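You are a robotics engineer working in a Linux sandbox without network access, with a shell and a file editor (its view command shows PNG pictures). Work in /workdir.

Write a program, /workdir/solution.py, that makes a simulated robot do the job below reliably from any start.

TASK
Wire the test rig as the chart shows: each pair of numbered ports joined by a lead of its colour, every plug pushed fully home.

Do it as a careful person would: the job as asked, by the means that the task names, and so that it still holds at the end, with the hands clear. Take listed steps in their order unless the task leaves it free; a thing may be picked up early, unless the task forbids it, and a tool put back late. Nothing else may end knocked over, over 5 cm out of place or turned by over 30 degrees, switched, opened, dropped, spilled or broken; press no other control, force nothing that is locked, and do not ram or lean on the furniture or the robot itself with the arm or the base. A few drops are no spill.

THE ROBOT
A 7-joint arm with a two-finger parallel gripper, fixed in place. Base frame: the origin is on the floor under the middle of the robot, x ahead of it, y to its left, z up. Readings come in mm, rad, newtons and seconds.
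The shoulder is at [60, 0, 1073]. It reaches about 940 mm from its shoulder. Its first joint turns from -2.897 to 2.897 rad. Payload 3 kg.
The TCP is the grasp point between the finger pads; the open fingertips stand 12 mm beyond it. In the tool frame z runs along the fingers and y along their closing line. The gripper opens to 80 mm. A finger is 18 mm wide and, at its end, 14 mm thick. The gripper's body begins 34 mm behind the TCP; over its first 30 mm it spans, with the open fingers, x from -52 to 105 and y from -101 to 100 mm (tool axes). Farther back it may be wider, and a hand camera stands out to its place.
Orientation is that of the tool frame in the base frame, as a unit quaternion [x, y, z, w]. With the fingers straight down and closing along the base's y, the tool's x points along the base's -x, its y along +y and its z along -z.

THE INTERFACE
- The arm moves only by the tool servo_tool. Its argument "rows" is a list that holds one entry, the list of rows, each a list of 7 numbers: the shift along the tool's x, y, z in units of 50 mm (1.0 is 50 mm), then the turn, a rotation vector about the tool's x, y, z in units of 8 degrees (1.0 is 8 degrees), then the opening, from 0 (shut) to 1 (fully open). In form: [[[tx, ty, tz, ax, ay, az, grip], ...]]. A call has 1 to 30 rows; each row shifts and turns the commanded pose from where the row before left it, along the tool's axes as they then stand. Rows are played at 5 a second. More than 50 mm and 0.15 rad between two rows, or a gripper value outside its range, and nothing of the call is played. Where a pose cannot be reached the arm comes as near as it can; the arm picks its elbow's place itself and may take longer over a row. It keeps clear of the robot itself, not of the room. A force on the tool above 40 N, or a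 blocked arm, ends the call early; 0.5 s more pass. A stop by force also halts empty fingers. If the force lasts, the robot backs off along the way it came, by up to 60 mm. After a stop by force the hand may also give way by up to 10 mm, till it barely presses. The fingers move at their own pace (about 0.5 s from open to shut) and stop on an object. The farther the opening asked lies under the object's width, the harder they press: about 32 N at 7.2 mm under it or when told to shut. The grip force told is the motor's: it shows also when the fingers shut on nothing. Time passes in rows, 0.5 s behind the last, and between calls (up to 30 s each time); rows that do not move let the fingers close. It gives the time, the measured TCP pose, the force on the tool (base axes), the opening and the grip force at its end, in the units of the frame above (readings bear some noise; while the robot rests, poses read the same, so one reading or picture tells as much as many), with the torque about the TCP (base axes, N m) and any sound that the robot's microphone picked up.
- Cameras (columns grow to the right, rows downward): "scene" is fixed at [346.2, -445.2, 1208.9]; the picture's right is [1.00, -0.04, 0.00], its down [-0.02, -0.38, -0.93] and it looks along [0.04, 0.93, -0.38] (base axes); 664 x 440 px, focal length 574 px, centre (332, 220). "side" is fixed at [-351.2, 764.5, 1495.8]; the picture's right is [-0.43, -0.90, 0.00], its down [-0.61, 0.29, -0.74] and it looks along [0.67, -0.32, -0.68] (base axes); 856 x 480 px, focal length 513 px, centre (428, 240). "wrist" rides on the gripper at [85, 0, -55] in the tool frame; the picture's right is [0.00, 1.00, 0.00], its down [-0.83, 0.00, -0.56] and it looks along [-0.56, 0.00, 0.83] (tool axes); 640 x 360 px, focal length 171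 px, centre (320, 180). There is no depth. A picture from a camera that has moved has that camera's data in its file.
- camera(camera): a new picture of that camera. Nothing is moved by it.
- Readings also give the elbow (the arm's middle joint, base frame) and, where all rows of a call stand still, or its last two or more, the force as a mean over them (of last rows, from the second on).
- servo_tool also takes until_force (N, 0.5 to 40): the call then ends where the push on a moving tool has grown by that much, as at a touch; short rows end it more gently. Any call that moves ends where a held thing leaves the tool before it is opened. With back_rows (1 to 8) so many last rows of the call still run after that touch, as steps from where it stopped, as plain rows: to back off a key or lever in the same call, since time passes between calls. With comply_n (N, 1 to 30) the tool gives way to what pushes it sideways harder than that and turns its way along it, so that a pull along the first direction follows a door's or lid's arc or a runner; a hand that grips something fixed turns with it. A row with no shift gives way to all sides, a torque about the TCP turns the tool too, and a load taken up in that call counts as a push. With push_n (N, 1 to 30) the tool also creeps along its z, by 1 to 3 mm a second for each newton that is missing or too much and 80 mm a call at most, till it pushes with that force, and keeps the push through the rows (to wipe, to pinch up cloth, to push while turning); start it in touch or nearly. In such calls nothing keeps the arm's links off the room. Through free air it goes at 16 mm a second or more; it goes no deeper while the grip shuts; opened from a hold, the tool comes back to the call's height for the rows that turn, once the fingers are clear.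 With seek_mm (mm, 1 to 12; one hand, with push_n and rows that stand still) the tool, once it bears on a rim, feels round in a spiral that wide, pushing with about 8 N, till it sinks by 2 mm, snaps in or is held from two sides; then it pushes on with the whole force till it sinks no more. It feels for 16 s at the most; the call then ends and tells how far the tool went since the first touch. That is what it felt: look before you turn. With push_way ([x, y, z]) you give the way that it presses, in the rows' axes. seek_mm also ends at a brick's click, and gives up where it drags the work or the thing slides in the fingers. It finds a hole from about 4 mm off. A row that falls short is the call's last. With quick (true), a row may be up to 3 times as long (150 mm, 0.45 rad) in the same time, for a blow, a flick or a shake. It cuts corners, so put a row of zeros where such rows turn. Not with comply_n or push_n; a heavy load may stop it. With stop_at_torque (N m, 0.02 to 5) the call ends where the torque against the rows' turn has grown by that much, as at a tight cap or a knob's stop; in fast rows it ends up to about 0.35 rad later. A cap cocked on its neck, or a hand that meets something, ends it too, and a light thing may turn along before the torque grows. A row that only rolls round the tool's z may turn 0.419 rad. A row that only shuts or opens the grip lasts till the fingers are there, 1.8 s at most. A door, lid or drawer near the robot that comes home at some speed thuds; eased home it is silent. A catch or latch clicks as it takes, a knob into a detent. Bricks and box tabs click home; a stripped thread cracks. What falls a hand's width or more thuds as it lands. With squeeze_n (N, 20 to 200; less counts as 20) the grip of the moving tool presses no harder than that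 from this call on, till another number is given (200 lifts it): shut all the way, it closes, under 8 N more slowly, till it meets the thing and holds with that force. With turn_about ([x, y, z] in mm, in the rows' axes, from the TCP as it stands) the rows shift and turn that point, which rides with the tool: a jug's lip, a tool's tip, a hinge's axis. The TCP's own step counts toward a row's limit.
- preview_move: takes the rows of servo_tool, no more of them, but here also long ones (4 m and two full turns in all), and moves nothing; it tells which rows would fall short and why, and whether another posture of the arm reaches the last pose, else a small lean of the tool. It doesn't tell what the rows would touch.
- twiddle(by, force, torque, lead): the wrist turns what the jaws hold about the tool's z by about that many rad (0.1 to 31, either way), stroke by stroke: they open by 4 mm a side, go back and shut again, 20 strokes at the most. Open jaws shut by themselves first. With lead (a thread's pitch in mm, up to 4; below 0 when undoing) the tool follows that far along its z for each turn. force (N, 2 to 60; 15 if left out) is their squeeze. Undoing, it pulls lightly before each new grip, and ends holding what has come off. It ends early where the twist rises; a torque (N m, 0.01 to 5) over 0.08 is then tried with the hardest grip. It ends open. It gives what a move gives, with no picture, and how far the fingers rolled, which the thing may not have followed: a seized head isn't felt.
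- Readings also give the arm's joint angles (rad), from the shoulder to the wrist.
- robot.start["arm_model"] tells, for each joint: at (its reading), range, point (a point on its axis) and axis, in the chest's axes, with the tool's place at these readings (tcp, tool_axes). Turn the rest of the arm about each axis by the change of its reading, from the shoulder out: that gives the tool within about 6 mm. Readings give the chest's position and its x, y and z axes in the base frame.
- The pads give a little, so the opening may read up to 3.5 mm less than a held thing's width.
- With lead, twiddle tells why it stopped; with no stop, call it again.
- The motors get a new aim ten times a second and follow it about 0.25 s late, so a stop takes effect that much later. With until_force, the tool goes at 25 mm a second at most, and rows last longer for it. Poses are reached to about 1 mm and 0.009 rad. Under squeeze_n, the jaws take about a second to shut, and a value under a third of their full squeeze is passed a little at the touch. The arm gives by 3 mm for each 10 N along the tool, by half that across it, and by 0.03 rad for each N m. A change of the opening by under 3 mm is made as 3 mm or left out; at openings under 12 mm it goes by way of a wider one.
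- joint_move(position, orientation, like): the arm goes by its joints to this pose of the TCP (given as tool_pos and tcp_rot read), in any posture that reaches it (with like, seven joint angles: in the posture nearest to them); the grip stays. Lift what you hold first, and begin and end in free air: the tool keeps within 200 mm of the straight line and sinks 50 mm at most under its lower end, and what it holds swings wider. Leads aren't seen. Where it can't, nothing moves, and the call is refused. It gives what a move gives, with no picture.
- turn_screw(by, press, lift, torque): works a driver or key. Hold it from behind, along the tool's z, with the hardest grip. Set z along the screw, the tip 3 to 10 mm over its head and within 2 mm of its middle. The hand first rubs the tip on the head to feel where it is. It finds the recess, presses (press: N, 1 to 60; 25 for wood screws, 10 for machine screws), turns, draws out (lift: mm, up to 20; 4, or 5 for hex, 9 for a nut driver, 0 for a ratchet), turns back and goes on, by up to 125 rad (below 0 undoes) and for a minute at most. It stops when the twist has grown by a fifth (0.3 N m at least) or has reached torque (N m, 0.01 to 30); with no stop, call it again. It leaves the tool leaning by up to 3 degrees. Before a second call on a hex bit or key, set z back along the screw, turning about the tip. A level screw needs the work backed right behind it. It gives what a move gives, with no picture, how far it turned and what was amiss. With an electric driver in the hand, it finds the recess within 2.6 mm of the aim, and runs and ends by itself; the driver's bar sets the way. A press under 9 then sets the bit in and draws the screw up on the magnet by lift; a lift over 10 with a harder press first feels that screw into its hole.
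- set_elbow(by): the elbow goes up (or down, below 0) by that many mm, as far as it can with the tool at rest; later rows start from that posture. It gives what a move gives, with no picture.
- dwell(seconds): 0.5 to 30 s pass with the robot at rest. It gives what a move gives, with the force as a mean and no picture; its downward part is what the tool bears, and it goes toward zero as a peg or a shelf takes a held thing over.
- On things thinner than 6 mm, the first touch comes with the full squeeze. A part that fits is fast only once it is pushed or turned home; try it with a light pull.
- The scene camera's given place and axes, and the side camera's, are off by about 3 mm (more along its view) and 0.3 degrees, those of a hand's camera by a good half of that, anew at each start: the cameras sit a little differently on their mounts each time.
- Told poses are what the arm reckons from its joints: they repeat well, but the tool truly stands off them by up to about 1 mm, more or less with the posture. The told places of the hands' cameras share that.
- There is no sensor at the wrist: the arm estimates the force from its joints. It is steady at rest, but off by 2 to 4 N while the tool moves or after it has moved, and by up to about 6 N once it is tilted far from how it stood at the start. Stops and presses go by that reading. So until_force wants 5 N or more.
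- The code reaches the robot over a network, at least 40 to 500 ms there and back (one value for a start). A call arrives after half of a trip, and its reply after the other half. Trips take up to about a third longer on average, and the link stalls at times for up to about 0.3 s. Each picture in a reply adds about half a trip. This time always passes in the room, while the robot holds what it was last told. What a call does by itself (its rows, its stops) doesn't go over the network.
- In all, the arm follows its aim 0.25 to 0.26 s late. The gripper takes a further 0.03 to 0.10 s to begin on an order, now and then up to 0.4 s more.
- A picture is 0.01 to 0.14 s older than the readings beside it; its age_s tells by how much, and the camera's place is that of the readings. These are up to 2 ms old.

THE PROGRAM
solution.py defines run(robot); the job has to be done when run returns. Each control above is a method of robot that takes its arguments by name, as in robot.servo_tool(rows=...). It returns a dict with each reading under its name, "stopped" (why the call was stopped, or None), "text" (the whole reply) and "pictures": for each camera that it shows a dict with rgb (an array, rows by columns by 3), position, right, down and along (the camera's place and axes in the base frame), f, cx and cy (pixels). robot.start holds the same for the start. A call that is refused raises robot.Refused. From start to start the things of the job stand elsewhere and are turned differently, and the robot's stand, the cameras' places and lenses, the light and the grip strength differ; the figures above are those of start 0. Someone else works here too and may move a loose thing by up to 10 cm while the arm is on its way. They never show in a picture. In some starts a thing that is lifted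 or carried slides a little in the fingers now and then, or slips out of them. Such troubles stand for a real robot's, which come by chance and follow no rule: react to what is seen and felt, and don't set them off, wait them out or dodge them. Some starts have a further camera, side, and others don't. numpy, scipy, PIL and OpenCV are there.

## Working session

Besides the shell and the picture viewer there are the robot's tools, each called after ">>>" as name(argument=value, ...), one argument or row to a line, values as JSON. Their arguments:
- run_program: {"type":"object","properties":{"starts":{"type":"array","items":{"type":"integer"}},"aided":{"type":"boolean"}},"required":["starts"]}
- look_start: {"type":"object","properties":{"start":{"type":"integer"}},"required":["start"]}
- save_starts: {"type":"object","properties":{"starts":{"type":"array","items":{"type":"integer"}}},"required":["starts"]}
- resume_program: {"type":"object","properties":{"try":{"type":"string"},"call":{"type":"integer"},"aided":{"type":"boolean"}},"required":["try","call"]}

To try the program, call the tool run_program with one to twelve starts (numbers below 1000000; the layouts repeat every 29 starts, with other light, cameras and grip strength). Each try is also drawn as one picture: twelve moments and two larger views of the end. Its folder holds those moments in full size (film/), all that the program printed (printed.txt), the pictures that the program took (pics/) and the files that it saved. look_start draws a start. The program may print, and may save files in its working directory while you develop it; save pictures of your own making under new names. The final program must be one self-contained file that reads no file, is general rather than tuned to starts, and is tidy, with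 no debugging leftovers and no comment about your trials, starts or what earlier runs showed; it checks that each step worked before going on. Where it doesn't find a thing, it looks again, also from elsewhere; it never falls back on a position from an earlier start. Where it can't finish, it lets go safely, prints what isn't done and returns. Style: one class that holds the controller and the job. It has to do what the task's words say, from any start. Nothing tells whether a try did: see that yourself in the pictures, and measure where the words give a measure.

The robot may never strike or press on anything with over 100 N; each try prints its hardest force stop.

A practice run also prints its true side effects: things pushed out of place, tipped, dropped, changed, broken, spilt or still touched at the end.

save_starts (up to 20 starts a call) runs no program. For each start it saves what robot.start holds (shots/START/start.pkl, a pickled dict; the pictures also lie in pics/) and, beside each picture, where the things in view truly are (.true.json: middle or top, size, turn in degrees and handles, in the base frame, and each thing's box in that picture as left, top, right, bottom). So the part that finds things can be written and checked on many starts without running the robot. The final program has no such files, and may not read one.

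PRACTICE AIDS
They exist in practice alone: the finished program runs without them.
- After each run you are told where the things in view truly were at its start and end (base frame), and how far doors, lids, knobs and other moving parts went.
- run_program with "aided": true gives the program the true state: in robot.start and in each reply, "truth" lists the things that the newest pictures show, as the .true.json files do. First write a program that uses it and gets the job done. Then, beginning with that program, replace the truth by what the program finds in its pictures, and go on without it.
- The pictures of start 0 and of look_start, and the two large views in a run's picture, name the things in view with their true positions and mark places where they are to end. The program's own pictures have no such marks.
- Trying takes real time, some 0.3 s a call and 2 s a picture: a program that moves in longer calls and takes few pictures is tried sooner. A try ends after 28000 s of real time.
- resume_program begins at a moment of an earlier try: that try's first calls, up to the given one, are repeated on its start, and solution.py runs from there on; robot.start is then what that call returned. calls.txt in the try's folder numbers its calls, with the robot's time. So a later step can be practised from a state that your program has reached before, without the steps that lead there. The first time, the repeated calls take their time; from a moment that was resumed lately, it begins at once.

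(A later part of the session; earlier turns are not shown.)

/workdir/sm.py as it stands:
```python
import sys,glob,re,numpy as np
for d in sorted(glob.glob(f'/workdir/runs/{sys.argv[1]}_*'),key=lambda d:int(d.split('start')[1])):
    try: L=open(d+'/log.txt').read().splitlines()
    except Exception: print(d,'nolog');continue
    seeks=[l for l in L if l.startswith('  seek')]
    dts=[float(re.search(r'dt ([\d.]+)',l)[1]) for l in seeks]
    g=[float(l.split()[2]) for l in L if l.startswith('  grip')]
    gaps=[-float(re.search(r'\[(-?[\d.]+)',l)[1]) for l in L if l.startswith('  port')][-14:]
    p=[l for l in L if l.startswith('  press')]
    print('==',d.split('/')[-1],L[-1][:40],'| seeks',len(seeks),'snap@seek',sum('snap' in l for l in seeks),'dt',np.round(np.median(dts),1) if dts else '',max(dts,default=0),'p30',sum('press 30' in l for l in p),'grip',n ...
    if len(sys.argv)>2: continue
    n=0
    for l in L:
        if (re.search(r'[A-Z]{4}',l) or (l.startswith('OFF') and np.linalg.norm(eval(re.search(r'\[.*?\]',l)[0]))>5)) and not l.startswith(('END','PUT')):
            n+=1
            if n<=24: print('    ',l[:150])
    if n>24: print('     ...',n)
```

```bash
cd /workdir && python sm.py 016 | head -120 && grep -n STOP runs/016_start1000/log.txt
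```

```text
== 016_start61 END 890.7 [] | seeks 14 snap@seek 1 dt 6.9 17.6 p30 0 grip 35.9 gaps -0.13 0.8
     LIFT stopped stopped in row 6: the force on the tool changed by as much as was asked; the commanded pose now lies on the row's line, as far along as t
     FAILED first 2
       TOUCHED at 1.12
     LIFT stopped stopped in row 5: the force on the tool changed by as much as was asked; the commanded pose now lies on the row's line, as far along as t
     FAILED first 2
== 016_start77 END 830.6 [] | seeks 14 snap@seek 2 dt 8.6 17.9 p30 5 grip 31.9 gaps -0.39 1.18
== 016_start1000 END 1044.4 [] | seeks 14 snap@seek 2 dt 9.5 10.7 p30 1 grip 26.9 gaps -0.29 1.9
     STOP 307.2 stopped in row 1: the force on the tool passed its limit at 40 N (the readings are from after the stop); the commanded pose is now the meas
     FAILED first 4
     DRAW OUT [-382.0, -30.0]
       TOUCHED at 2.76
     pick: NOT THERE 117
     FAILED first 14
     elbow REFUSED 1.0 [-2.5, -0.35, 2.04, 2.29, 0.21, 0.98, -0.62]
     elbow REFUSED 0.5 [-2.37, -0.48, 1.89, 2.28, 0.38, 1.02, -0.75]
     elbow REFUSED 1.0 [-2.37, -0.48, 1.89, 2.28, 0.38, 1.02, -0.75]
     elbow REFUSED 1.0 [1.34, -0.38, -1.8, 1.8, -0.38, 1.28, -0.35]
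     elbow REFUSED 0.3 [1.34, -0.38, -1.8, 1.8, -0.38, 1.28, -0.35]
     elbow REFUSED 0.5 [1.34, -0.38, -1.8, 1.8, -0.38, 1.28, -0.35]
     elbow REFUSED 1.0 [1.34, -0.38, -1.8, 1.8, -0.38, 1.28, -0.35]
     SETTLE 7 0 1.65 True
     SETTLE 7 1 0.2 True
== 016_start2003 END 956.4 [] | seeks 14 snap@seek 3 dt 7.7 18.2 p30 1 grip 37.05 gaps -0.55 0.56
== 016_start30010 END 736.6 [] | seeks 14 snap@seek 4 dt 6.9 10.9 p30 0 grip 25.15 gaps -0.32 0.51
== 016_start400016 END 800.2 [] | seeks 14 snap@seek 3 dt 7.8 16.7 p30 1 grip 29.05 gaps -0.34 0.66
44:STOP 307.2 stopped in row 1: the force on the tool passed its limit at 40 N (the readings are from after the stop); the commanded pose is now the measured one [0.27, 0.0, 0.56] [0.974, 0.513, -0.358, 2.417, 0.637, 0.297, 1.812]
```

```bash
cd /workdir && sed -n 1,520p main.py
```

```text
"""Wire the test rig: read the chart, then plug a lead into each pair of ports.

A lead is taken by one plug, lifted clear of the others and laid down on the way to its
first port, so that its other plug comes to lie on a free part of the bench. That plug is
told from the rest by following the cord, and goes into the second port. Lengths are in mm,
angles in rad. "along" and "out" are places by the rig: along its face and out in front of it.
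"""
from itertools import combinations

import cv2
import numpy as np
from scipy import ndimage as ndi
from scipy.optimize import least_squares
from scipy.signal import find_peaks
from scipy.spatial.transform import Rotation
LOG = None  #dbg
def log(*a):  #dbg
    if LOG: print(*[np.round(np.asarray(x, float), 2).tolist() if isinstance(x, (np.ndarray, float, np.floating)) else x for x in a], file=LOG, flush=True)  #dbg

COLOURS = ("red", "green", "blue")
UP = np.array([0.0, 0.0, 1.0])
FINGERS_DOWN = np.diag([-1.0, 1.0, -1.0])

# The rig: port centres along its face, from its middle, port 1 first.
PORTS = np.cumsum([0, 30, 40, 30, 30, 40, 30, 30, 30, 40, 30, 30, 40, 30.0]) - 215
PORT_HEIGHT, RING_RADIUS = 26.0, 9.0
USUAL_BENCH_Z = 740.0

# A plug, along its axis from the middle of its body, and the cord between two plugs.
TAIL, FRONT, TIP, PLUG_RADIUS = -16.0, 16.0, 30.0, 6.0
SKIN = np.array([(x, r * np.cos(a), r * np.sin(a))
                 for x, r in ((FRONT, 5.2), (15, 6), (-11, 6), (TAIL, 3))
                 for a in np.linspace(0, 2 * np.pi, 24, endpoint=False)])
CORD = 318.0
HOME_GAP = 1.8
# Blur rounds off the tail of a plug that is seen in the fingers; this much of its pose is lost.
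BLUR_BIAS = np.array([-0.8, 0, 0, 0, 0.04])

# The hand: a held plug's depth under the TCP, and heights of the TCP above the bench.
GRIP_DEPTH, CLEAR_HEIGHT, HANG_HEIGHT = 8.5, 74.0, 375.0
SHOULDER = np.array([60.0, 0.0])
GRASP_LIMIT = 9.5

# The map of the bench has 1 mm cells; this is the (along, out) of its first cell.
MAP_CORNER, MAP_SIZE = np.array([-600, -160]), (1200, 620)


# -------------------------------------------------------------------- geometry

def heading(yaw):
    return np.array([np.cos(yaw), np.sin(yaw), 0.0])


def wrap(angle):
    return (angle + np.pi) % (2 * np.pi) - np.pi


def hand_axes(angles):
    """Forward, left and up of the hand at (yaw, pitch, roll). The camera looks forward and down."""
    return Rotation.from_euler("ZYX", angles).as_matrix()


def plug_axes(pose):
    """A plug's pose is the middle of its body (x, y, z), the yaw of its pin and the pin's rise."""
    level, c, s = heading(pose[3]), np.cos(pose[4]), np.sin(pose[4])
    return np.column_stack([c * level + s * UP, heading(pose[3] + np.pi / 2), c * UP - s * level])


def on_plug(pose, local):
    return pose[:3] + np.asarray(local, float) @ plug_axes(pose).T


def on_axis(pose, x):
    return pose[:3] + np.asarray(x, float)[..., None] * plug_axes(pose)[:, 0]


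def axis_gap(a, b):
    x = np.linspace(-11, 11, 7)
    return np.linalg.norm(on_axis(a, x)[:, None, :2] - on_axis(b, x)[:, :2], axis=-1).min()


def grid(*ranges):
    return np.stack(np.meshgrid(*ranges, indexing="ij"), -1).reshape(-1, len(ranges)).astype(float)


def project(view, points):
    """Pixels (column, row) of points; pixel centres lie at whole numbers."""
    local = (np.asarray(points, float) - view["origin"]) @ view["axes"]
    return local[..., :2] / np.maximum(local[..., 2:], 1.0) * view["f"] + view["centre"]


def on_level(view, pixels, z):
    """Where the lines of sight of pixels meet the height z."""
    flat = (np.asarray(pixels, float) - view["centre"]) / view["f"]
    way = np.concatenate([flat, np.ones_like(flat[..., :1])], -1) @ view["axes"].T
    return view["origin"] + way * (z - view["origin"][2]) / np.minimum(way[..., 2:], -1e-3)


def pixels_per_mm(view, points):
    return view["f"] / np.maximum((points - view["origin"]) @ view["axes"][:, 2], 20.0)


def sample(image, pixels):
    return ndi.map_coordinates(image, [pixels[..., 1], pixels[..., 0]], order=1, mode="constant")


# -------------------------------------------------------------------- pictures

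def excess(rgb):
    """By how much red, green and blue each pass the other two."""
    r, g, b = np.moveaxis(rgb.astype(np.float32), -1, 0)
    return np.stack([r - np.maximum(g, b), g - np.maximum(r, b), b - np.maximum(r, g)])


def colour_maps(rgb):
    """Per colour: its excess over the others and a soft mask, also with what may hide it."""
    r, g, b = np.moveaxis(rgb.astype(np.float32), -1, 0)
    chroma = excess(rgb)
    purity = chroma / (rgb.max(-1) + np.float32(12))
    mask = np.clip((purity - np.float32([0.33, 0.17, 0.15])[:, None, None]) / 0.16 + 0.5, 0, 1)
    return dict(rgb=rgb, chroma=chroma, mask=mask, covered=np.maximum(mask, 0.7 * mask.max(0)),
                brass=np.minimum(r, g) - b + 0.5 * np.minimum(r - g, 0))


def find_rings(view):
    """Round coloured patches on a dark ground: rows of (column, row, colour)."""
    light = view["rgb"].max(-1).astype(float)
    dark = 0.62 * np.percentile(light, 60)
    found = []
    for colour in range(len(COLOURS)):
        coloured = view["chroma"][colour] > np.maximum(0.2 * (light + 12), 14)
        labels, _ = ndi.label(ndi.binary_fill_holes(coloured))
        for index, box in enumerate(ndi.find_objects(labels), 1):
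            top, left = max(box[0].start - 3, 0), max(box[1].start - 3, 0)
            window = np.s_[top:box[0].stop + 3, left:box[1].stop + 3]
            patch = labels[window] == index
            if not 8 <= patch.sum() <= 1500:
                continue
            rows, cols = np.nonzero(patch)
            spread = np.linalg.eigvalsh(np.cov(cols, rows, bias=True) + np.eye(2) / 12)
            roundness = len(rows) / (4 * np.pi * np.sqrt(spread.prod()))
            rim = ndi.binary_dilation(patch, iterations=3) & ~ndi.binary_dilation(patch)
            if roundness > 0.9 and spread[1] < 16 * spread[0] and np.median(light[window][rim]) < dark:
                found.append((left + cols.mean(), top + rows.mean(), colour))
    return np.array(found).reshape(-1, 3)


def chart_ink(view):
    """Per colour, how strongly a thin line of it stands out from the paper around it."""
    rgb = ndi.gaussian_filter(view["rgb"].astype(np.float32), (0.6, 0.6, 0))
    ink = excess(rgb / (ndi.grey_closing(rgb, (9, 9, 1)) + 8))
    return np.maximum(ink, 0) / np.float32([1.0, 0.5, 0.65])[:, None, None] * view["free"]


def chart_legs(ink, colours):
    """Pixels, port 1 first, where a line across the chart meets the wire of each port.

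    The hand camera sees the chart upside down, so port 1 is on the right."""
    columns = np.arange(ink.shape[2], dtype=float)
    ink = ndi.minimum_filter1d(ndi.maximum_filter1d(ink, 2, axis=2), 5, axis=1)
    best, best_score = None, 0.0
    for slope, row in grid(np.arange(-0.16, 0.17, 0.04), np.arange(20, ink.shape[1] - 20, 2)):
        line = np.column_stack([columns - 0.5, row + slope * (columns - columns.mean())])
        seen = np.array([sample(image, line + [0.5, 0]) for image in ink])
        peaks = find_peaks(ndi.gaussian_filter1d(seen.max(0), 0.7), height=0.06, prominence=0.04, distance=4)[0][::-1]
        for first in range(len(peaks) - len(colours) + 1):
            legs = peaks[first:first + len(colours)]
            gaps = -np.diff(legs)
            if (seen[:, legs].argmax(0) == colours).all() and gaps.max() < 2.5 * gaps.min():
                score = seen[colours, legs].min() + seen[colours, legs].mean()
                if score > best_score:
                    best, best_score = line[legs], score
    return best


def chart_pairs(view, colours):
    """The pairs of ports that the chart joins: each wire is a level bar with a leg at both ends."""
    ink = chart_ink(view)
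    legs = chart_legs(ink, colours)
    if legs is None:
        return []
    spacing = abs(legs[-1, 0] - legs[0, 0]) / len(legs)
    strength = [sample(ndi.maximum_filter(ink[colour], 2), leg[None])[0] for leg, colour in zip(legs, colours)]
    crossed = [ndi.maximum_filter(np.delete(ink, colour, 0).max(0), 3) > 0.4 * np.median(strength)
               for colour in range(len(COLOURS))]

    def drawn(port, lines):
        """Along lines: above 0 where the port's wire shows, and how far it runs on unbroken."""
        seen = np.minimum(sample(ink[colours[port]], lines) / strength[port], 1) - 0.45
        seen = np.maximum(seen, sample(crossed[colours[port]].astype(float), lines) * 0.46 - 0.45)
        return seen, np.cumprod(ndi.maximum_filter1d(seen, int(0.45 * spacing), axis=1) > 0, axis=1)

    shift, lean = grid([-1, -0.5, 0, 0.5, 1], np.arange(-0.5, 0.51, 0.02)).T[..., None]
    rise = np.arange(0, 8 * spacing)
    tops = []
    for port, leg in enumerate(legs):
        lines = leg + np.stack(np.broadcast_arrays(shift + lean * rise, -rise), -1)
        seen, unbroken = drawn(port, lines)
        run = np.cumsum(seen - 0.02, axis=1) * unbroken
        tops.append(lines[np.unravel_index(run.argmax(), run.shape)])
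    pairs = []
    for one, other in combinations(range(len(legs)), 2):
        course, row = tops[other] - tops[one], legs[other] - legs[one]
        if colours[one] == colours[other] and abs(course[1] - row[1]) < 2 + 0.08 * abs(row[0]):
            lines = [np.linspace(tops[one] + [0, a], tops[other] + [0, b], int(abs(row[0])))
                     for a, b in grid(range(-1, 3), range(-1, 3))]
            seen, unbroken = drawn(one, np.array(lines))
            if (unbroken[:, -1] * (seen > 0.05).mean(1)).max() > 0.5:
                pairs.append((one, other))
    return pairs if sorted(sum(pairs, ())) == list(range(len(legs))) else []


def outline(view, pose, count=40):
    """A plug body's silhouette but for the cord's end: points on the plug, pixels and normals."""
    pixels = project(view, on_plug(pose, SKIN))
    hull = cv2.convexHull(pixels.astype(np.float32), returnPoints=False).ravel()
    hull = np.r_[hull, hull[0]]
    sides = np.diff(pixels[hull], axis=0)
    lengths = np.hypot(*sides.T) + 1e-9
    run = np.r_[0, np.cumsum(lengths)]
    at = (np.arange(count) + 0.5) / count * run[-1]
    side = np.searchsorted(run, at) - 1
    part = ((at - run[side]) / lengths[side])[:, None]
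    local = SKIN[hull[side]] * (1 - part) + SKIN[hull[side + 1]] * part
    points = pixels[hull[side]] + part * sides[side]
    normals = sides[side, ::-1] * [1, -1] / lengths[side, None]
    normals *= np.sign(((points - points.mean(0)) * normals).sum())
    keep = (local[:, 0] > TAIL + 1) | (np.abs(local[:, 1]) > 3.5)
    return local[keep], points[keep], normals[keep]


def shape_score(view, colour, pose, shifts=np.zeros((1, 2))):
    """How well a plug at this pose, shifted by so many pixels, explains the picture (1 at best)."""
    def mean(image, pixels):
        return sample(image, pixels + shifts[:, None]).mean(1)

    own, covered = view["mask"][colour], view["covered"][colour]
    _, points, normals = outline(view, pose)
    margin = max(1.3 * pixels_per_mm(view, pose[:3]), 1.0) * normals
    core = project(view, on_axis(pose, np.linspace(-12, 10, 8)))
    cord = project(view, on_axis(pose, [TAIL - 2, TAIL - 5]))
    pin = project(view, on_axis(pose, [TIP - 7, TIP - 4, TIP - 1]))
    return (1 - 1.5 * (1 - mean(covered, np.r_[points - margin, core])) - 0.7 * mean(own, points + margin)
            - 0.15 * (1 - mean(covered, cord) + mean(own, pin)) - np.maximum(0.6 - mean(own, core), 0))


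def pin_score(view, pose):
    """How much more like brass the pin's place looks than the ground beside it (0 to 0.2)."""
    across = np.cross(plug_axes(pose)[:, 0], pose[:3] - view["origin"])
    across /= np.linalg.norm(across) + 1e-9
    points = on_axis(pose, np.linspace(TIP - 8, TIP - 1.5, 6)) + np.array([-5, -1, 0, 1, 5])[:, None, None] * across
    lines = sample(view["brass"], project(view, points))
    return np.clip(np.median(lines[1:4].max(0) - np.maximum(lines[0], lines[4])), 0, 20) / 100


def body_edges(view, colour, pose, reach, wanted):
    """Where the colour ends near a plug's silhouette: points on the plug, normals, pixels found."""
    local, points, normals = outline(view, pose, 70)
    steps = np.arange(-reach - 1.5, reach + 1.51, 0.25)
    lines = points[:, None] + steps[:, None] * normals[:, None]
    chroma, own = sample(view["chroma"][colour], lines), sample(view["mask"][colour], lines)
    fall = ndi.gaussian_filter1d(chroma[:, 4:-8] - chroma[:, 8:-4], 1.5, axis=1)
    fall *= np.clip(own[:, :-12] - own[:, 12:], 0, 0.5) * np.exp(-0.3 * (steps[6:-6] / reach) ** 2)
    peak = fall.argmax(1)
    good = (fall.max(1) > 1.5) & (peak > 0) & (peak < fall.shape[1] - 1) & wanted(local)
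    return local[good], normals[good], (points + steps[6:-6][peak, None] * normals)[good]


def fit_plug(views, colour, pose, doubt, wanted=lambda local: True):
    """Fit a plug's silhouette in the views; doubt tells how loosely each number of pose holds."""
    start = pose = np.array(pose, float)
    doubt = np.array(doubt, float)
    for reach in (3.0, 2.0, 1.5):
        found = [body_edges(view, colour, pose, max(1.5, reach * pixels_per_mm(view, pose[:3])), wanted)
                 for view in views]

        def misfit(x):
            return np.concatenate([((project(view, on_plug(x, local)) - pixels) * normals).sum(1) / 0.8
                                   for view, (local, normals, pixels) in zip(views, found)])

        for _ in range(4):
            errors = misfit(pose)
            slope = np.column_stack([(misfit(pose + 1e-4 * unit) - errors) / 1e-4 for unit in np.eye(5)])
            weight = 1 / np.sqrt(1 + (errors / 0.7) ** 2)
            pose = pose - np.linalg.lstsq(np.vstack([slope * weight[:, None], np.diag(1 / doubt)]),
                                          np.r_[errors * weight, (pose - start) / doubt], rcond=None)[0]
    return pose


def best_plugs(plugs):
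    """Of the sightings that overlap, the best one each."""
    kept = []
    for plug in sorted(plugs, key=lambda plug: -plug["rank"]):
        if all(other["colour"] != plug["colour"] or axis_gap(other["pose"], plug["pose"]) > 8 for other in kept):
            kept.append(plug)
    return kept


def in_the_way(other, plug):
    """Whether a finger would come down on the other plug when this one is taken."""
    local = (on_axis(other["pose"], np.linspace(-12, 15, 10)) - plug["pose"][:3]) @ plug_axes(plug["pose"])
    return other is not plug and other["score"] > 0.8 and ((np.abs(local[:, 0]) < 12) & (np.abs(local[:, 1]) < 28)).any()


def cell(places):
    """Index into a map of the bench for (along, out) places."""
    index = np.clip(np.rint(places - MAP_CORNER).astype(int), 0, np.array(MAP_SIZE) - 1)
    return index[..., 0], index[..., 1]


def follow_cord(bench, colour, first, ends):
    """Follow a cord on the map from its first end. Gives (cost, path) to each of ends (place, way in).

    Smooth paths are grown step by step; those that leave the colour, bend hard or don't have
    a cord's length cost more. The best few of each region are kept."""
    own = ndi.gaussian_filter(bench["mask"][colour], 1.0)
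    crossed = ndi.gaussian_filter(np.delete(bench["mask"], colour, 0).max(0), 1.0)
    toll = np.minimum(np.clip(1 - own / 0.65, 0, 1), 1 - 0.75 * crossed)
    toll[~bench["seen"]] = 0.4
    step, turns = 4.0, np.radians(np.arange(-30, 31, 6))
    start, way = first[0], first[1] + np.pi
    across = np.array([-np.sin(way), np.cos(way)])
    seeds = grid(np.arange(-4, 5), np.radians(np.arange(-24, 25, 8)))
    place, way, cost = start + seeds[:, :1] * across, way + seeds[:, 1], 0.05 * np.abs(seeds[:, 0])
    history, results = [(place, None)], [(np.inf, 0, 0)] * len(ends)
    for count in range(1, int(1.2 * CORD / step)):
        parent = np.repeat(np.arange(len(way)), len(turns))
        turn = np.tile(turns, len(way))
        way = way[parent] + turn
        place = place[parent] + step * np.column_stack([np.cos(way), np.sin(way)])
        cost = cost[parent] + toll[cell(place)] + 1.5 * turn ** 2
        order = np.argsort(cost)
        key = np.rint(place[order] / 1.5) @ [1e5, 1e2] + np.rint(way[order] % (2 * np.pi) / 0.15)
        order = order[np.sort(np.unique(key, return_index=True)[1])]
        region = np.floor(place[order] / 12) @ [1e3, 1]
        grouped = np.argsort(region, kind="stable")
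        ahead = np.arange(len(order)) - np.searchsorted(region[grouped], region[grouped])
        order = order[grouped][np.argsort(cost[order][grouped] + 0.2 * ahead)[:2500]]
        place, way, cost = place[order], way[order], cost[order]
        history.append((place, parent[order]))
        for index, (end, way_in) in enumerate(ends):
            total = (cost + ((place - end) ** 2).sum(1) / 25 + 2 * wrap(way - way_in) ** 2
                     + ((count * step - CORD) / 22) ** 2)
            results[index] = min(results[index], (total.min(), count, total.argmin()))
    traced = []
    for total, count, index in results:
        path = []
        for place, parent in history[count:0:-1]:
            path.append(place[index])
            index = parent[index]
        traced.append((total, np.array(path[::-1])))
    return traced


class Wiring:
    """The controller and the job."""

    def __init__(self, robot):
        self.robot = robot
        self.snaps = 0
        self.note(robot.start)
        self.aim, self.angles = self.position.copy(), np.zeros(3)
        self.believe(1.0)
        self.opening = 80.0
        self.mount = np.zeros(6)
        self.pairs = []
        self.plugged, self.snapped = set(), set()
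        self.map, self.edge, self.loose = None, float(MAP_SIZE[1]), []
        self.held = None
        self.landing = np.array([0.0, 180.0])
        self.entry_errors = []
        self.mishaps, self.idle_rounds = [], 0
        self.looks = 0  #dbg

    # ----------------------------------------------------------------- the arm

    def note(self, reply):
        self.reply = reply
        if LOG: print(round(reply["t"], 1), np.round(reply["tool_pos"]).tolist(), np.round(reply["joint angles"], 2).tolist(), reply["opening"], reply["force"], reply.get("stopped"), [l for l in reply.get("text", "").splitlines() if "sound" in l or "heard" in l], file=JOINTS, flush=True)  #dbg
        self.snaps += any(line.startswith("heard") and "snap" in line for line in reply.get("text", "").splitlines())
        self.position = np.array(reply["tool_pos"], float)
        self.hand = Rotation.from_quat(reply["tcp_rot"]).as_matrix() @ FINGERS_DOWN

    def believe(self, share):
        """Draw the pose that the arm is thought to aim at toward the measured one."""
        self.aim = self.aim + share * (self.position - self.aim)
        self.angles = self.angles + share * wrap(Rotation.from_matrix(self.hand).as_euler("ZYX") - self.angles)

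    def follow(self, poses, step=40.0, **options):
        """Go through poses (position, angles); False if the arm was stopped on the way."""
        path, last = [], np.r_[self.aim, self.angles]
        for position, angles in poses:
            goal = np.r_[position, angles]
            count = max(np.linalg.norm(goal[:3] - last[:3]) / step, np.abs(goal[3:] - last[3:]).sum() / 0.135, 1)
            path += list(np.linspace(last, goal, int(np.ceil(count)) + 1)[1:])
            last = goal
        for first in range(0, len(path), 30):
            rows = []
            for pose in path[first:first + 30]:
                before, after = (hand_axes(angles) @ FINGERS_DOWN for angles in (self.angles, pose[3:]))
                turn = Rotation.from_matrix(before.T @ after).as_rotvec(degrees=True)
                rows.append([*((pose[:3] - self.aim) @ before / 50), *(turn / 8), self.opening / 80])
                self.aim, self.angles = pose[:3], pose[3:]
            self.note(self.robot.servo_tool(rows=[np.array(rows).tolist()], **options))
            if self.reply["stopped"]:
                if "until_force" not in options and "push_n" not in options: log("STOP", self.reply["t"], self.reply["stopped"], self.position - self.aim, self.reply["joint angles"])  #dbg
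                self.believe(1.0)
                return False
        if np.linalg.norm(self.position - self.aim) > 2.5:
            self.note(self.robot.servo_tool(rows=[[[0.0] * 6 + [self.opening / 80]] * 3]))
        if np.linalg.norm(self.position - self.aim) > 3: log("OFF", self.reply["t"], self.position - self.aim, self.reply["joint angles"], self.reply["force"])  #dbg
        if not options:
            self.believe(0.4 if np.linalg.norm(self.position - self.aim) < 4 else 1.0)
        return True

    def move(self, position, yaw=None, pitch=0.0, roll=0.0, **options):
        return self.follow([(position, (self.angles[0] if yaw is None else yaw, pitch, roll))], **options)

    def shift(self, by, **options):
        return self.follow([(self.aim + by, self.angles)], **options)

    def grip(self, opening):
        self.opening = opening
        self.shift(0.0)

    def rise(self, height=CLEAR_HEIGHT):
        lack = self.bench + height - self.aim[2]
        return lack < 3 or self.shift(lack * UP, step=20)

    def let_go(self):
        self.grip(max(self.reply["opening"] + 7, 18.0) if self.opening == 0 else self.opening)
        self.rise()

    def holds_something(self):
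        return self.opening == 0 and self.reply["opening"] > 1.0

    def holds_plug(self):
        return 9.3 < self.reply["opening"] < 12.4

    def push(self, force, rows, **options):
        """Push the held plug toward the rig with this force."""
        way = self.inward @ hand_axes(self.angles) @ FINGERS_DOWN
        self.note(self.robot.servo_tool(rows=[[[0.0] * 7] * rows], push_n=force, push_way=way.tolist(), **options))
        self.believe(1.0)

    def reachable_yaw(self, pose):
        """The plug's yaw, counted so that the last joint gets there within its range."""
        middle = np.arctan2(pose[1], pose[0]) + np.radians(45)
        return middle + wrap(pose[3] - middle)

    def raise_elbow(self, slack=0.3):
        """Moves of the hand swing the elbow sideways bit by bit. Bring it back; only in free air."""
        bearing = np.arctan2(self.aim[1], self.aim[0] - SHOULDER[0])
        upright = np.array([bearing, 0.3, 0.0, 2.0, 0.0, 1.1, bearing - self.angles[0]])
        turn = Rotation.from_matrix(hand_axes(self.angles) @ FINGERS_DOWN).as_quat()
        for share in (1.0, 0.3, 0.5, 1.0):
            joints = np.array(self.reply["joint angles"])
            if abs(joints[2]) < slack and abs(joints[4]) < 0.6:
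                return
            t0 = self.reply["t"]  #dbg
            try:
                self.note(self.robot.joint_move(position=self.aim.tolist(), orientation=turn.tolist(),
                                                like=(joints + share * (upright - joints)).tolist()))
            except self.robot.Refused:
                log("elbow REFUSED", share, joints)  #dbg
                continue
            log("elbow", share, joints, np.array(self.reply["joint angles"]), self.position - self.aim, self.reply["t"] - t0, self.reply["stopped"])  #dbg
            self.believe(1.0 if self.reply["stopped"] else 0.5)
            if share == 1.0:
                return

    # -------------------------------------------------------------- the camera

    def view_of(self, picture):
        told = (np.array(picture["position"], float),
                np.column_stack([picture["right"], picture["down"], picture["along"]]))
        return self.corrected(dict(colour_maps(picture["rgb"]), told=told, f=picture["f"],
                                   centre=np.array([picture["cx"], picture["cy"]]) - 0.5), self.mount)

    def corrected(self, view, mount):
        """The view with the camera's mounting error (a shift and a turn in its axes) taken out."""
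        origin, axes = view["told"]
        return dict(view, origin=origin + axes @ mount[:3],
                    axes=axes @ Rotation.from_rotvec(mount[3:]).as_matrix())

    def look(self):
        """A picture of the hand camera; "free" marks what the hand itself doesn't hide."""
        view = self.view_of(self.robot.camera(camera="wrist")["pictures"]["wrist"])
        self.looks += 1  #dbg
        half = self.reply["opening"] / 2
        finger = np.r_[grid([-11, 11], [half - 1, half + 16], [-14]), grid([-12, 12], [half - 1, half + 27], [17, 36])]
        free = np.ones(view["rgb"].shape[:2], np.uint8)
        for part in (finger, finger * [1, -1, 1], grid([-25, 25], [-110, 110], [33, 45])):
            corners = project(view, self.position + part @ self.hand.T)
            cv2.fillConvexPoly(free, cv2.convexHull(np.rint(corners).astype(np.int32)), 0)
        return dict(view, free=free.astype(np.float32))

    def look_down(self, along, out, height, pitch, turn=0.0):
        """A picture with the camera itself at this place, facing the rig but for turn."""
        angles = (self.facing + turn, pitch, 0.0)
        self.rise()
        self.follow([(self.spot(along, out, height) - hand_axes(angles) @ [-85, 0, 55], angles)])
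        if height > 200:
            self.raise_elbow()
        return self.look()

    # ----------------------------------------------------------------- the rig

    def place_rig(self, rig):
        """rig: the middle of the row of ports (x, y, z) and the yaw that points into them."""
        self.rig = np.array(rig, float)
        self.facing = self.rig[3]
        self.inward, self.along = heading(self.facing), heading(self.facing - np.pi / 2)
        self.bench = self.rig[2] - PORT_HEIGHT
        self.ports = self.rig[:3] + PORTS[:, None] * self.along

    def spot(self, along, out, height):
        along, out, height = (np.asarray(x, float)[..., None] for x in (along, out, height))
        return self.rig[:3] + along * self.along - out * self.inward + (height - PORT_HEIGHT) * UP
```

```bash
cd /workdir && sed -n 520,900p main.py
```

```text
    def place(self, points):
        """(along, out) of points."""
        return (points - self.rig[:3]) @ np.column_stack([self.along, -self.inward])

    def out_of_reach(self, places):
        """By how much (along, out) places lie too near or too far for the hand to work there."""
        radius = np.linalg.norm(self.spot(places[..., 0], places[..., 1], 0)[..., :2] - SHOULDER, axis=-1)
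        return np.maximum(np.abs(radius - 550) - 200, 0)

    def map_way(self, yaw):
        """A yaw as an angle on the map of the bench."""
        return self.facing - np.pi / 2 - yaw

    def home_pose(self, port):
        return np.r_[self.ports[port] - FRONT * self.inward, self.facing, 0.0]

    def match_ports(self, view):
        """The rig's pose from a view in which the spacing of its ports is recognised, or None."""
        level = USUAL_BENCH_Z + PORT_HEIGHT
        points = on_level(view, find_rings(view)[:, :2], level)[:, :2] @ [1, 1j]
        points = points[np.abs(points) < 1100]
        eye = view["origin"][:2] @ [1, 1j]
        first, second = np.nonzero(PORTS[None] - PORTS[:, None] > 200)
        best, best_score = None, 9.5
        for a in points:
            for b in points:
                unit = (b - a) / (PORTS[second] - PORTS[first])
                fits = np.abs(np.abs(unit) - 1) < 0.25
                if ((b - a) * np.conj(a - eye)).imag >= 0 or not fits.any():
                    continue
                unit, middle = unit[fits], (a - unit * PORTS[first])[fits]
                miss = np.abs((middle[:, None] + unit[:, None] * PORTS)[..., None] - points).min(-1)
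                score = np.maximum(1 - (miss / 6) ** 2, 0).sum(1)
                if score.max() > best_score:
                    best_score, best = score.max(), (middle[score.argmax()], unit[score.argmax()])
        if best is None:
            return None
        seen = np.array([best[0].real, best[0].imag, level])
        return np.r_[view["origin"] + (seen - view["origin"]) / abs(best[1]), np.angle(best[1] * 1j)]

    def ring_pixels(self, view):
        """Where the middles of the rings' outlines fall in the view."""
        angle = np.linspace(0, 2 * np.pi, 16, endpoint=False)[:, None]
        rim = project(view, self.ports[:, None] + RING_RADIUS * (np.cos(angle) * self.along + np.sin(angle) * UP))
        after = np.roll(rim, -1, 1)
        area = rim[..., 0] * after[..., 1] - rim[..., 1] * after[..., 0]
        return ((rim + after) * area[..., None]).sum(1) / (3 * area.sum(1, keepdims=True) + 1e-9)

    def fit_rig(self, views):
        """Fit the rig's pose and the camera's mounting together, and note the ports' colours."""
        rings = [find_rings(view) for view in views]
        for reach in (9.0, 4.0, 2.0):
            matches = []
            for view, found in zip(views, rings):
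                view = self.corrected(view, self.mount)
                miss = np.linalg.norm(self.ring_pixels(view)[:, None] - found[:, :2], axis=-1)
                seen = np.nonzero(miss.min(1, initial=99) < reach * pixels_per_mm(view, self.ports))[0]
                matches.append((seen, found[miss[seen].argmin(1)] if len(seen) else found[:0]))

            def misfit(x):
                self.place_rig(x[:4])
                errors = [(self.ring_pixels(self.corrected(view, x[4:]))[seen] - found[:, :2]).ravel()
                          for view, (seen, found) in zip(views, matches)]
                return np.concatenate(errors + [x[4:] / [5, 5, 7, 0.006, 0.006, 0.006]])

            fit = least_squares(misfit, np.r_[self.rig, self.mount], loss="soft_l1", f_scale=0.5, x_scale="jac")
            self.place_rig(fit.x[:4])
            self.mount = fit.x[4:]
        votes = np.zeros((len(PORTS), len(COLOURS)))
        for seen, found in matches:
            votes[seen, found[:, 2].astype(int)] += 1
        self.port_colours = votes.argmax(1)
        return votes.sum(1)

    def find_rig(self):
        """Look round, first where the fixed camera points, then measure the rig from close by."""
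        scene = self.view_of(self.robot.start["pictures"]["scene"])
        target = on_level(scene, scene["centre"], USUAL_BENCH_Z + 60)
        self.opening = 0.0
        for radius, height in ((400, 1010), (450, 1050), (340, 1010)):
            for turn in (0.1, -0.3, 0.5, -0.7, 0.9):
                bearing = np.clip(np.arctan2(target[1], target[0]) + turn, -2.0, 2.0)
                self.move(radius * heading(bearing) + height * UP, bearing, -0.15)
                rig = self.match_ports(self.look())
                if rig is not None and self.measure_rig(rig):
                    return True
        return False

    def measure_rig(self, rig):
        self.place_rig(rig)
        self.move(self.spot(0, 110, 160), self.facing, -0.25)
        views = [self.look()]
        if np.count_nonzero(self.fit_rig(views)) < 10:
            return False
        for along, out, height, turn, pitch in ((-110, 80, 80, -0.6, 0), (-70, 10, 110, 0, 0.35), (-30, 80, 70, 0, 0),
                                                (70, 10, 110, 0, 0.35), (110, 80, 80, 0.6, 0)):
            self.move(self.spot(along, out, height), self.facing + turn, pitch)
            views.append(self.look())
        sightings = self.fit_rig(views)
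        log("rig", self.rig[:3], float(np.degrees(self.facing)), self.mount[:3], np.degrees(self.mount[3:]), sightings, self.port_colours)  #dbg
        if LOG: np.save("cal.npy", np.r_[self.rig, self.mount, self.port_colours])  #dbg
        return sightings.min() >= 1 and sightings.sum() >= 35

    def read_chart(self):
        """Read the chart from several places till two readings agree."""
        readings = []
        for along, out, height, pitch in ((30, -40, 275, -0.35), (-20, -30, 265, -0.4), (70, -50, 290, -0.35),
                                          (-70, -50, 290, -0.35), (0, 10, 270, -0.45), (0, -70, 300, -0.3),
                                          (110, -20, 260, -0.45), (-110, -20, 260, -0.45)):
            self.rise(150)
            self.move(self.spot(along, out, height), self.facing, pitch)
            pairs = chart_pairs(self.look(), self.port_colours)
            log("chart", self.looks, pairs)  #dbg
            if pairs and pairs in readings:
                break
            readings.append(pairs)
        self.pairs = pairs or max(readings, key=len)
        return bool(self.pairs)

    def obstacle_height(self, points):
        """The height above the bench, at points, of the rig, the plugs in it and the chart behind."""
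        along, out = np.moveaxis(self.place(points), -1, 0)
        height = np.where((np.abs(along) < 257) & (out < 4) & (out > -62), 6.0, 0.0)
        for port in self.plugged:
            height[(np.abs(along - PORTS[port]) < 6) & (out < 34) & (out > 0)] = 32
        height[(np.abs(along) < 232) & (out < 2) & (out > -58)] = 50
        height[np.hypot(np.abs(along) - 200, out + 49) < 13] = 61
        return np.maximum(height, np.where(np.abs(along) < 280, -2.2 * (out + 62), 0))

    def lowest_grasp(self, pose):
        """How low above the bench the TCP can go at this plug, and the roll that it takes."""
        underside = np.r_[grid([-22, 0, 22], np.linspace(-101, 101, 51), [34]),
                          grid([-105, -85, -65], [-18, 18], [38]), grid([52], [-30, 30], [50]),
                          grid([-9, 9], [-25, -18, -11, 11, 18, 25], [-12.3]), grid([-10, 10], [-36, 36], [16])]
        options = []
        for roll in (0.0, 0.03, -0.03, 0.06, -0.06):
            points = underside @ hand_axes((pose[3], 0, roll)).T
            low = (self.obstacle_height(pose[:3] + points) + 1.0 - points[:, 2]).max()
            options.append((max(low, pose[2] - self.bench + GRIP_DEPTH), abs(roll), roll))
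        return min(options)[::2]

    # --------------------------------------------------------------- the leads

    def plugs_in(self, view, near=None, radius=0.0):
        """The loose plugs in a view (within radius of near), as dicts of colour, pose and scores."""
        level, eye = self.bench + PLUG_RADIUS, view["origin"]
        ground = on_level(view, np.stack(np.meshgrid(*map(np.arange, view["free"].shape[::-1])), -1), level)
        along, out = np.moveaxis(self.place(ground), -1, 0)
        slant = np.linalg.norm(ground[..., :2] - eye[:2], axis=-1) / (eye[2] - level)
        usable = ((slant < 1.35) & (np.abs(along) < 570) & (out < self.edge + 5) & (out > -150)
                  & ((out > 4) | (np.abs(along) > 240)) & ndi.binary_erosion(view["free"], iterations=6))
        if near is not None:
            usable &= np.linalg.norm(ground[..., :2] - near[:2], axis=-1) < radius
        for port in self.plugged:
            body = on_level(view, project(view, on_axis(self.home_pose(port), [-10, 0, 10])), level)
            usable &= np.linalg.norm(ground[:, :, None] - body, axis=-1).min(-1) > 11
        scale = pixels_per_mm(view, ground)
        yaws = np.arange(24) * np.pi / 12
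        found = []
        for colour, mask in enumerate(view["mask"]):
            width = cv2.distanceTransform((mask > 0.5).astype(np.uint8), cv2.DIST_L2, 5) / scale * usable
            peaks = zip(*np.nonzero((width > 4.2) & (width < 16) & (width == ndi.maximum_filter(width, 3))))
            seeds = []
            for peak in sorted(peaks, key=lambda peak: -width[peak]):
                if all(np.linalg.norm(ground[peak] - ground[seed]) > 9 for seed in seeds):
                    seeds.append(peak)
            for seed in seeds[:60]:
                shifts = grid(range(-3, 4), range(-3, 4)) * 2.2 * scale[seed]
                scores = np.array([shape_score(view, colour, np.r_[ground[seed], yaw, 0], shifts) for yaw in yaws])
                if scores.max() < 0.4:
                    continue
                best = scores.max(1).argmax()
                opposite = (best + np.array([11, 12, 13])) % 24
                for turn in (best, opposite[scores[opposite].max(1).argmax()]):
                    middle = on_level(view, seed[::-1] + shifts[scores[turn].argmax()], level)
                    pose = fit_plug([view], colour, np.r_[middle, yaws[turn], 0], (5, 5, 0.3, 0.3, 0.02))
                    shape = shape_score(view, colour, pose)[0]
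                    score = shape + pin_score(view, pose)
                    if shape > 0.45 and score > 0.6:
                        found.append(dict(colour=colour, pose=pose, view=view, shape=shape, score=score,
                                          rank=score - 0.12 * slant[seed]))
        return best_plugs(found)

    def bench_map(self, views):
        """The bench from above, each cell taken from the nearest view that shows it."""
        along, out = (np.arange(size, dtype=np.float32) + first for size, first in zip(MAP_SIZE, MAP_CORNER))
        corners = grid([-60, 60], [-60, 60])
        nearest, rgb = np.full(MAP_SIZE, np.inf, np.float32), np.zeros((*MAP_SIZE, 3), np.uint8)
        for view in views:
            foot, height = self.place(view["origin"]), view["origin"][2] - self.bench
            pixels = project(view, self.spot(*(foot + corners).T, 3.0))
            warp = cv2.getPerspectiveTransform(np.float32(pixels), np.float32(foot + corners - MAP_CORNER)[:, ::-1].copy())
            distance = np.hypot(np.hypot(along - np.float32(foot[0]), np.float32(height))[:, None], out - np.float32(foot[1]))
            better = (cv2.warpPerspective(view["free"], warp, MAP_SIZE[::-1]) > 0.99) & (distance < np.minimum(nearest, 2 * height))
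            nearest[better] = distance[better]
            rgb[better] = cv2.warpPerspective(view["rgb"], warp, MAP_SIZE[::-1])[better]
        seen = np.isfinite(nearest)
        bare = np.median(rgb[seen & (np.abs(along) < 450)[:, None] & (np.abs(out - 150) < 90)], axis=0)
        tinted = rgb / np.float32(bare)
        purity = np.maximum(excess(tinted) / (tinted.max(-1) + 0.08), 0)
        wide = ndi.grey_opening(purity, (1, 21, 21))
        return dict(mask=np.clip((purity - wide - 0.05) / np.float32([0.33, 0.24, 0.22])[:, None, None], 0, 1),
                    bench=seen & (wide.max(0) < 0.11), rgb=rgb, seen=seen)

    def front_edge(self, bench):
        """How far out the bench reaches: to where its colour, or the sight of it, ends."""
        rows = np.median(bench["rgb"][200:-200].astype(float), axis=0)[60 - MAP_CORNER[1]:]
        tint = (rows + 1) / (rows + 1).sum(1, keepdims=True)
        other = np.abs(tint - np.median(tint[:120], axis=0)).sum(1) > 0.06
        other[:120], other[-1] = False, True
        return 60.0 + other.argmax()

    def cord_end(self, view, pose):
        """Where a plug's cord shows to begin on the map, and the way from the cord into the plug."""
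        return self.place(on_level(view, project(view, on_axis(pose, TAIL)), self.bench + 3)), self.map_way(pose[3])

    def survey(self):
        """Look over the whole bench: its map, its loose plugs and which of them share a lead."""
        side = 1 if self.place(self.aim)[0] < 0 else -1
        self.rise(150)
        self.opening = 0.0
        views = [self.look_down(side * along, 235, 245, 0.3) for along in (-300, -100, 100, 300)]
        self.edge = self.front_edge(self.bench_map(views))
        self.loose = best_plugs([plug for view in views for plug in self.plugs_in(view)])
        if sum(plug["score"] > 0.8 for plug in self.loose) < len(PORTS) - len(self.plugged):
            views += [self.look_down(side * along, 170, 195, 0.1, -side * along / 500) for along in (270, 0, -270)]
            self.loose = best_plugs(self.loose + [plug for view in views[4:] for plug in self.plugs_in(view)])
        self.map = self.bench_map(views)
        ends = [self.cord_end(plug["view"], plug["pose"]) for plug in self.loose]
        links = []
        for index, plug in enumerate(self.loose):
            plug["mate"], plug["path"] = None, np.zeros((0, 2))
            others = [other for other in range(index) if self.loose[other]["colour"] == plug["colour"]
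                      and np.linalg.norm(ends[other][0] - ends[index][0]) < CORD + 20]
            if others:
                traced = follow_cord(self.map, plug["colour"], ends[index], [ends[other] for other in others])
                links += [(cost, index, other, path) for other, (cost, path) in zip(others, traced)]
        for cost, one, other, path in sorted(links, key=lambda link: link[0]):
            one, other = self.loose[one], self.loose[other]
            if cost < 18 and one["mate"] is None and other["mate"] is None:
                one.update(mate=other, path=path)
                other.update(mate=one, path=path[::-1])
                one["cost"] = other["cost"] = cost  #dbg
        log("survey", self.looks, self.reply["t"], "edge", self.edge, "loose", len(self.loose), [(COLOURS[p["colour"]][0], *self.place(p["pose"][:3]).round().astype(int).tolist(), round(float(p["score"]), 2), round(float(p.get("cost", -1)), 1), 4 * len(p["path"])) for p in self.loose])  #dbg
        if LOG: dbg_map(self, self.map, self.loose, [p["path"] for p in self.loose])  #dbg

    def clutter(self, view, pose, xs, ys):
        """The share of the bench at xs, and ys to both sides of a plug, that leads cover."""
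        local = grid(xs, np.r_[ys, -ys], [0])
        points = on_plug(np.r_[pose[:2], self.bench + 3, pose[3], 0], local)
        pixels = project(view, points)
        body = cv2.convexHull(project(view, on_plug(pose, SKIN)).astype(np.float32))
        beside = np.array([cv2.pointPolygonTest(body, tuple(pixel), True) < -1.5 for pixel in pixels.tolist()])
        return (sample(view["mask"].max(0), pixels) * beside).mean()

    def grasp_cost(self, plug, others):
        """How unpromising a plug is: hemmed in, badly seen, hard to get at or missed before."""
        view, pose = plug["view"], plug["pose"]
        return (14 * self.clutter(view, pose, np.arange(-11, 12, 2), np.arange(8, 27, 2))
                + 14 * self.clutter(view, pose, np.arange(-55, 33, 2), np.arange(11, 28, 2))
                + 6 * any(in_the_way(other, plug) for other in others)
                + 8 * max(1.0 - plug["score"], 0)
                + min(2.5 * (self.lowest_grasp(pose)[0] - PLUG_RADIUS - GRIP_DEPTH), 20)
                + self.out_of_reach(self.place(pose[:3])) / 12
                + 5 * sum(np.linalg.norm(pose[:2] - place[:2]) < 15 for place in self.mishaps))

    def choose(self, limit):
        """The plug to take next and its pair of ports; a wired lead shouldn't bury loose ones."""
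        options = []
        for plug in self.loose:
            cost = self.grasp_cost(plug, self.loose) + (2.5 if plug["mate"] is None else 0)
            if cost > limit:
                continue
            cost += self.dragging(plug)
            others = [other for other in self.loose
                      if other is not plug and other is not plug["mate"] and other["score"] > 0.75]
            for pair in self.open_pairs():
                if self.port_colours[pair[0]] == plug["colour"]:
                    cover = sum(0.5 * self.cover(pair, other) + 1.6 * min(
                        self.cover(pair, other), self.cover(pair, other["mate"] or other)) for other in others)
                    way = abs(self.place(plug["pose"][:3])[0] - PORTS[list(pair)].mean())
                    options.append((cost + cover + way / 800, plug, pair))
        log("options", [(round(float(o[0]), 1), *self.place(o[1]["pose"][:3]).round().astype(int).tolist(), o[2]) for o in sorted(options, key=lambda o: o[0])[:4]])  #dbg
        return min(options, key=lambda option: option[0])[1:] if options else (None, None)

    def cover(self, pair, plug):
        """How likely, from 0 to 1, the lead of a pair of ports would come to lie over a loose plug."""
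        (left, right), (along, out) = PORTS[list(pair)], self.place(plug["pose"][:3])
        beside = max(left - along, along - right, 0)
        return np.clip(1.2 - beside / 70, 0, 1) * np.clip((95 + (CORD - right + left) / 2 - out) / 90, 0, 1)

    def dragging(self, plug):
        """The harm in lifting a lead from under others, which may be dragged toward the bench's edge."""
        path, mask = plug["path"], self.map["mask"]
        if not len(path):
            return 0.0
        over = np.delete(mask, plug["colour"], 0).max(0)[cell(path)] > mask[plug["colour"]][cell(path)] + 0.1
        harm = 0.5 * ndi.label(over)[1]
        for other in self.loose:
            if other["mate"] is None or other is plug or other is plug["mate"]:
                continue
            crossing = np.linalg.norm(path[:, None] - other["path"], axis=-1).min(1) < 6
            outmost = other["path"][:, 1].max()
            alike = other["colour"] == plug["colour"]
            if (crossing & (outmost > path[:, 1].max() if alike else over)).any():
                harm += np.clip((outmost - self.edge + 130) / 80, 0, 1)
        return harm

    def room(self, without):
        """For each cell of the map, the distance to anything but free bench and the given lead."""
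        taken = (self.map["mask"].max(0) > 0.4).astype(np.uint8)
        if without is not None and without["mate"] is not None:
            tips = [self.place(on_axis(end["pose"], FRONT)) for end in (without, without["mate"])]
            line = np.rint(np.vstack([tips[0], without["path"], tips[1]]) - MAP_CORNER).astype(np.int32)
            cv2.polylines(taken, [line[:, ::-1].copy()], False, 0, 22)
        taken = cv2.morphologyEx(taken, cv2.MORPH_OPEN, np.ones((2, 2), np.uint8))
        taken[~self.map["bench"]] = 1
        taken[:, :40 - MAP_CORNER[1]] = taken[:, int(self.edge) - 20 - MAP_CORNER[1]:] = 1
        return cv2.distanceTransform(1 - taken, cv2.DIST_L2, 5)

    def plan_landing(self, plug, ports):
        """The port to serve first, and the free place where the lead's far plug is to come down."""
        places = grid(np.arange(-420, 421, 10), np.arange(100, self.edge - 60, 10))
        free = np.minimum(self.room(plug)[cell(places)], 75) - self.out_of_reach(places)
        for place in self.mishaps:
            free -= 25 * (np.linalg.norm(places - self.place(place[:3]), axis=1) < 50)
        options = []
        for port in ports:
            distance = np.linalg.norm(places - [PORTS[port], 45], axis=1)
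            worth = free - 0.12 * np.abs(distance - 225) - 1000 * (distance > 255)
            options.append((worth.max(), port, places[worth.argmax()]))
        log("landing", *max(options, key=lambda option: option[0]))  #dbg
        return max(options, key=lambda option: option[0])[1:]

    def find_mate(self, port):
        """The loose plug at the far end of the lead in this port, if it's sure and can be taken."""
        colour, views, seen = self.port_colours[port], [], []
        self.rise()
        self.opening = 80.0
        for lean, out, height in ((0.3, 205, 230), (0.9, 215, 230), (0.0, 170, 260)):
            along = PORTS[port] + lean * (self.landing[0] - PORTS[port])
            views.append(self.look_down(np.clip(along, -320, 320), out, height, 0.25))
            seen = best_plugs(seen + self.plugs_in(views[-1]))
            plugs = [plug for plug in seen if plug["colour"] == colour]
            ends = [self.cord_end(plug["view"], plug["pose"]) for plug in plugs]
            self.map = self.bench_map(views)
            nearest = min(views, key=lambda view: np.linalg.norm(view["origin"] - self.ports[port]))
            traced = follow_cord(self.map, colour, self.cord_end(nearest, self.home_pose(port)), ends)
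            for plug, end, (cost, _) in zip(plugs, ends, traced):
                unmoved = any(old["mate"] is not None and np.linalg.norm(old["pose"][:2] - plug["pose"][:2]) < 6
                              and abs(wrap(old["pose"][3] - plug["pose"][3])) < 0.2 for old in self.loose)
                astray = np.linalg.norm(self.place(plug["pose"][:3]) - self.landing)
                plug["doubt"] = cost + 14 * unmoved + min(astray / 20, 6) + 10 * max(1 - plug["score"], 0)
                if plug["doubt"] < 25 and len(plugs) > 1:
                    paired = follow_cord(self.map, colour, end, [other for other in ends if other is not end])
                    plug["doubt"] += max(10 - min(link[0] for link in paired), 0)
            log("mate", self.looks, self.landing, [(*self.place(p["pose"][:3]).round().astype(int).tolist(), round(float(p["score"]), 2), round(float(c), 1), round(float(p["doubt"]), 1)) for p, (c, _) in zip(plugs, traced) if c < 60])  #dbg
            if LOG: dbg_map(self, self.map, plugs, [min(traced, key=lambda t: t[0])[1]] if traced else [])  #dbg
            plugs.sort(key=lambda plug: plug["doubt"])
            if plugs and plugs[0]["doubt"] < min([18] + [plug["doubt"] - 7 for plug in plugs[1:]]):
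                if self.grasp_cost(plugs[0], seen) > 2: log("mate COST", self.grasp_cost(plugs[0], seen))  #dbg
                return plugs[0] if self.grasp_cost(plugs[0], seen) < GRASP_LIMIT else None
        return None

    def free_cord(self):
        """A pose on a loose lead's cord where the fingers have room to pinch it, or None."""
        room = self.map["mask"].max(0)
        options = []
        for colour in {self.port_colours[pair[0]] for pair in self.open_pairs()}:
            own = ndi.gaussian_filter(self.map["mask"][colour], 1.5)
            places = np.argwhere((own > 0.45) & (own >= ndi.maximum_filter(own, 3) - 0.02))[::3] + MAP_CORNER
            usable = (np.abs(places[:, 0]) < 520) & (places[:, 1] < self.edge - 20) & (self.out_of_reach(places) < 25)
            usable &= (places[:, 1] > 20) | (np.abs(places[:, 0]) > 270)
            for pair in self.pairs:
                if pair[0] in self.plugged and self.port_colours[pair[0]] == colour:
                    usable &= sum(np.linalg.norm(places - [PORTS[port], 32], axis=1) for port in pair) > CORD + 25
            for place in places[usable]:
                for yaw in self.facing + np.arange(12) * np.pi / 12:
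                    pose = np.r_[self.spot(*place, 2), yaw, 0]
                    on_cord = own[cell(self.place(on_axis(pose, np.arange(-14, 15, 4))))].min()
```

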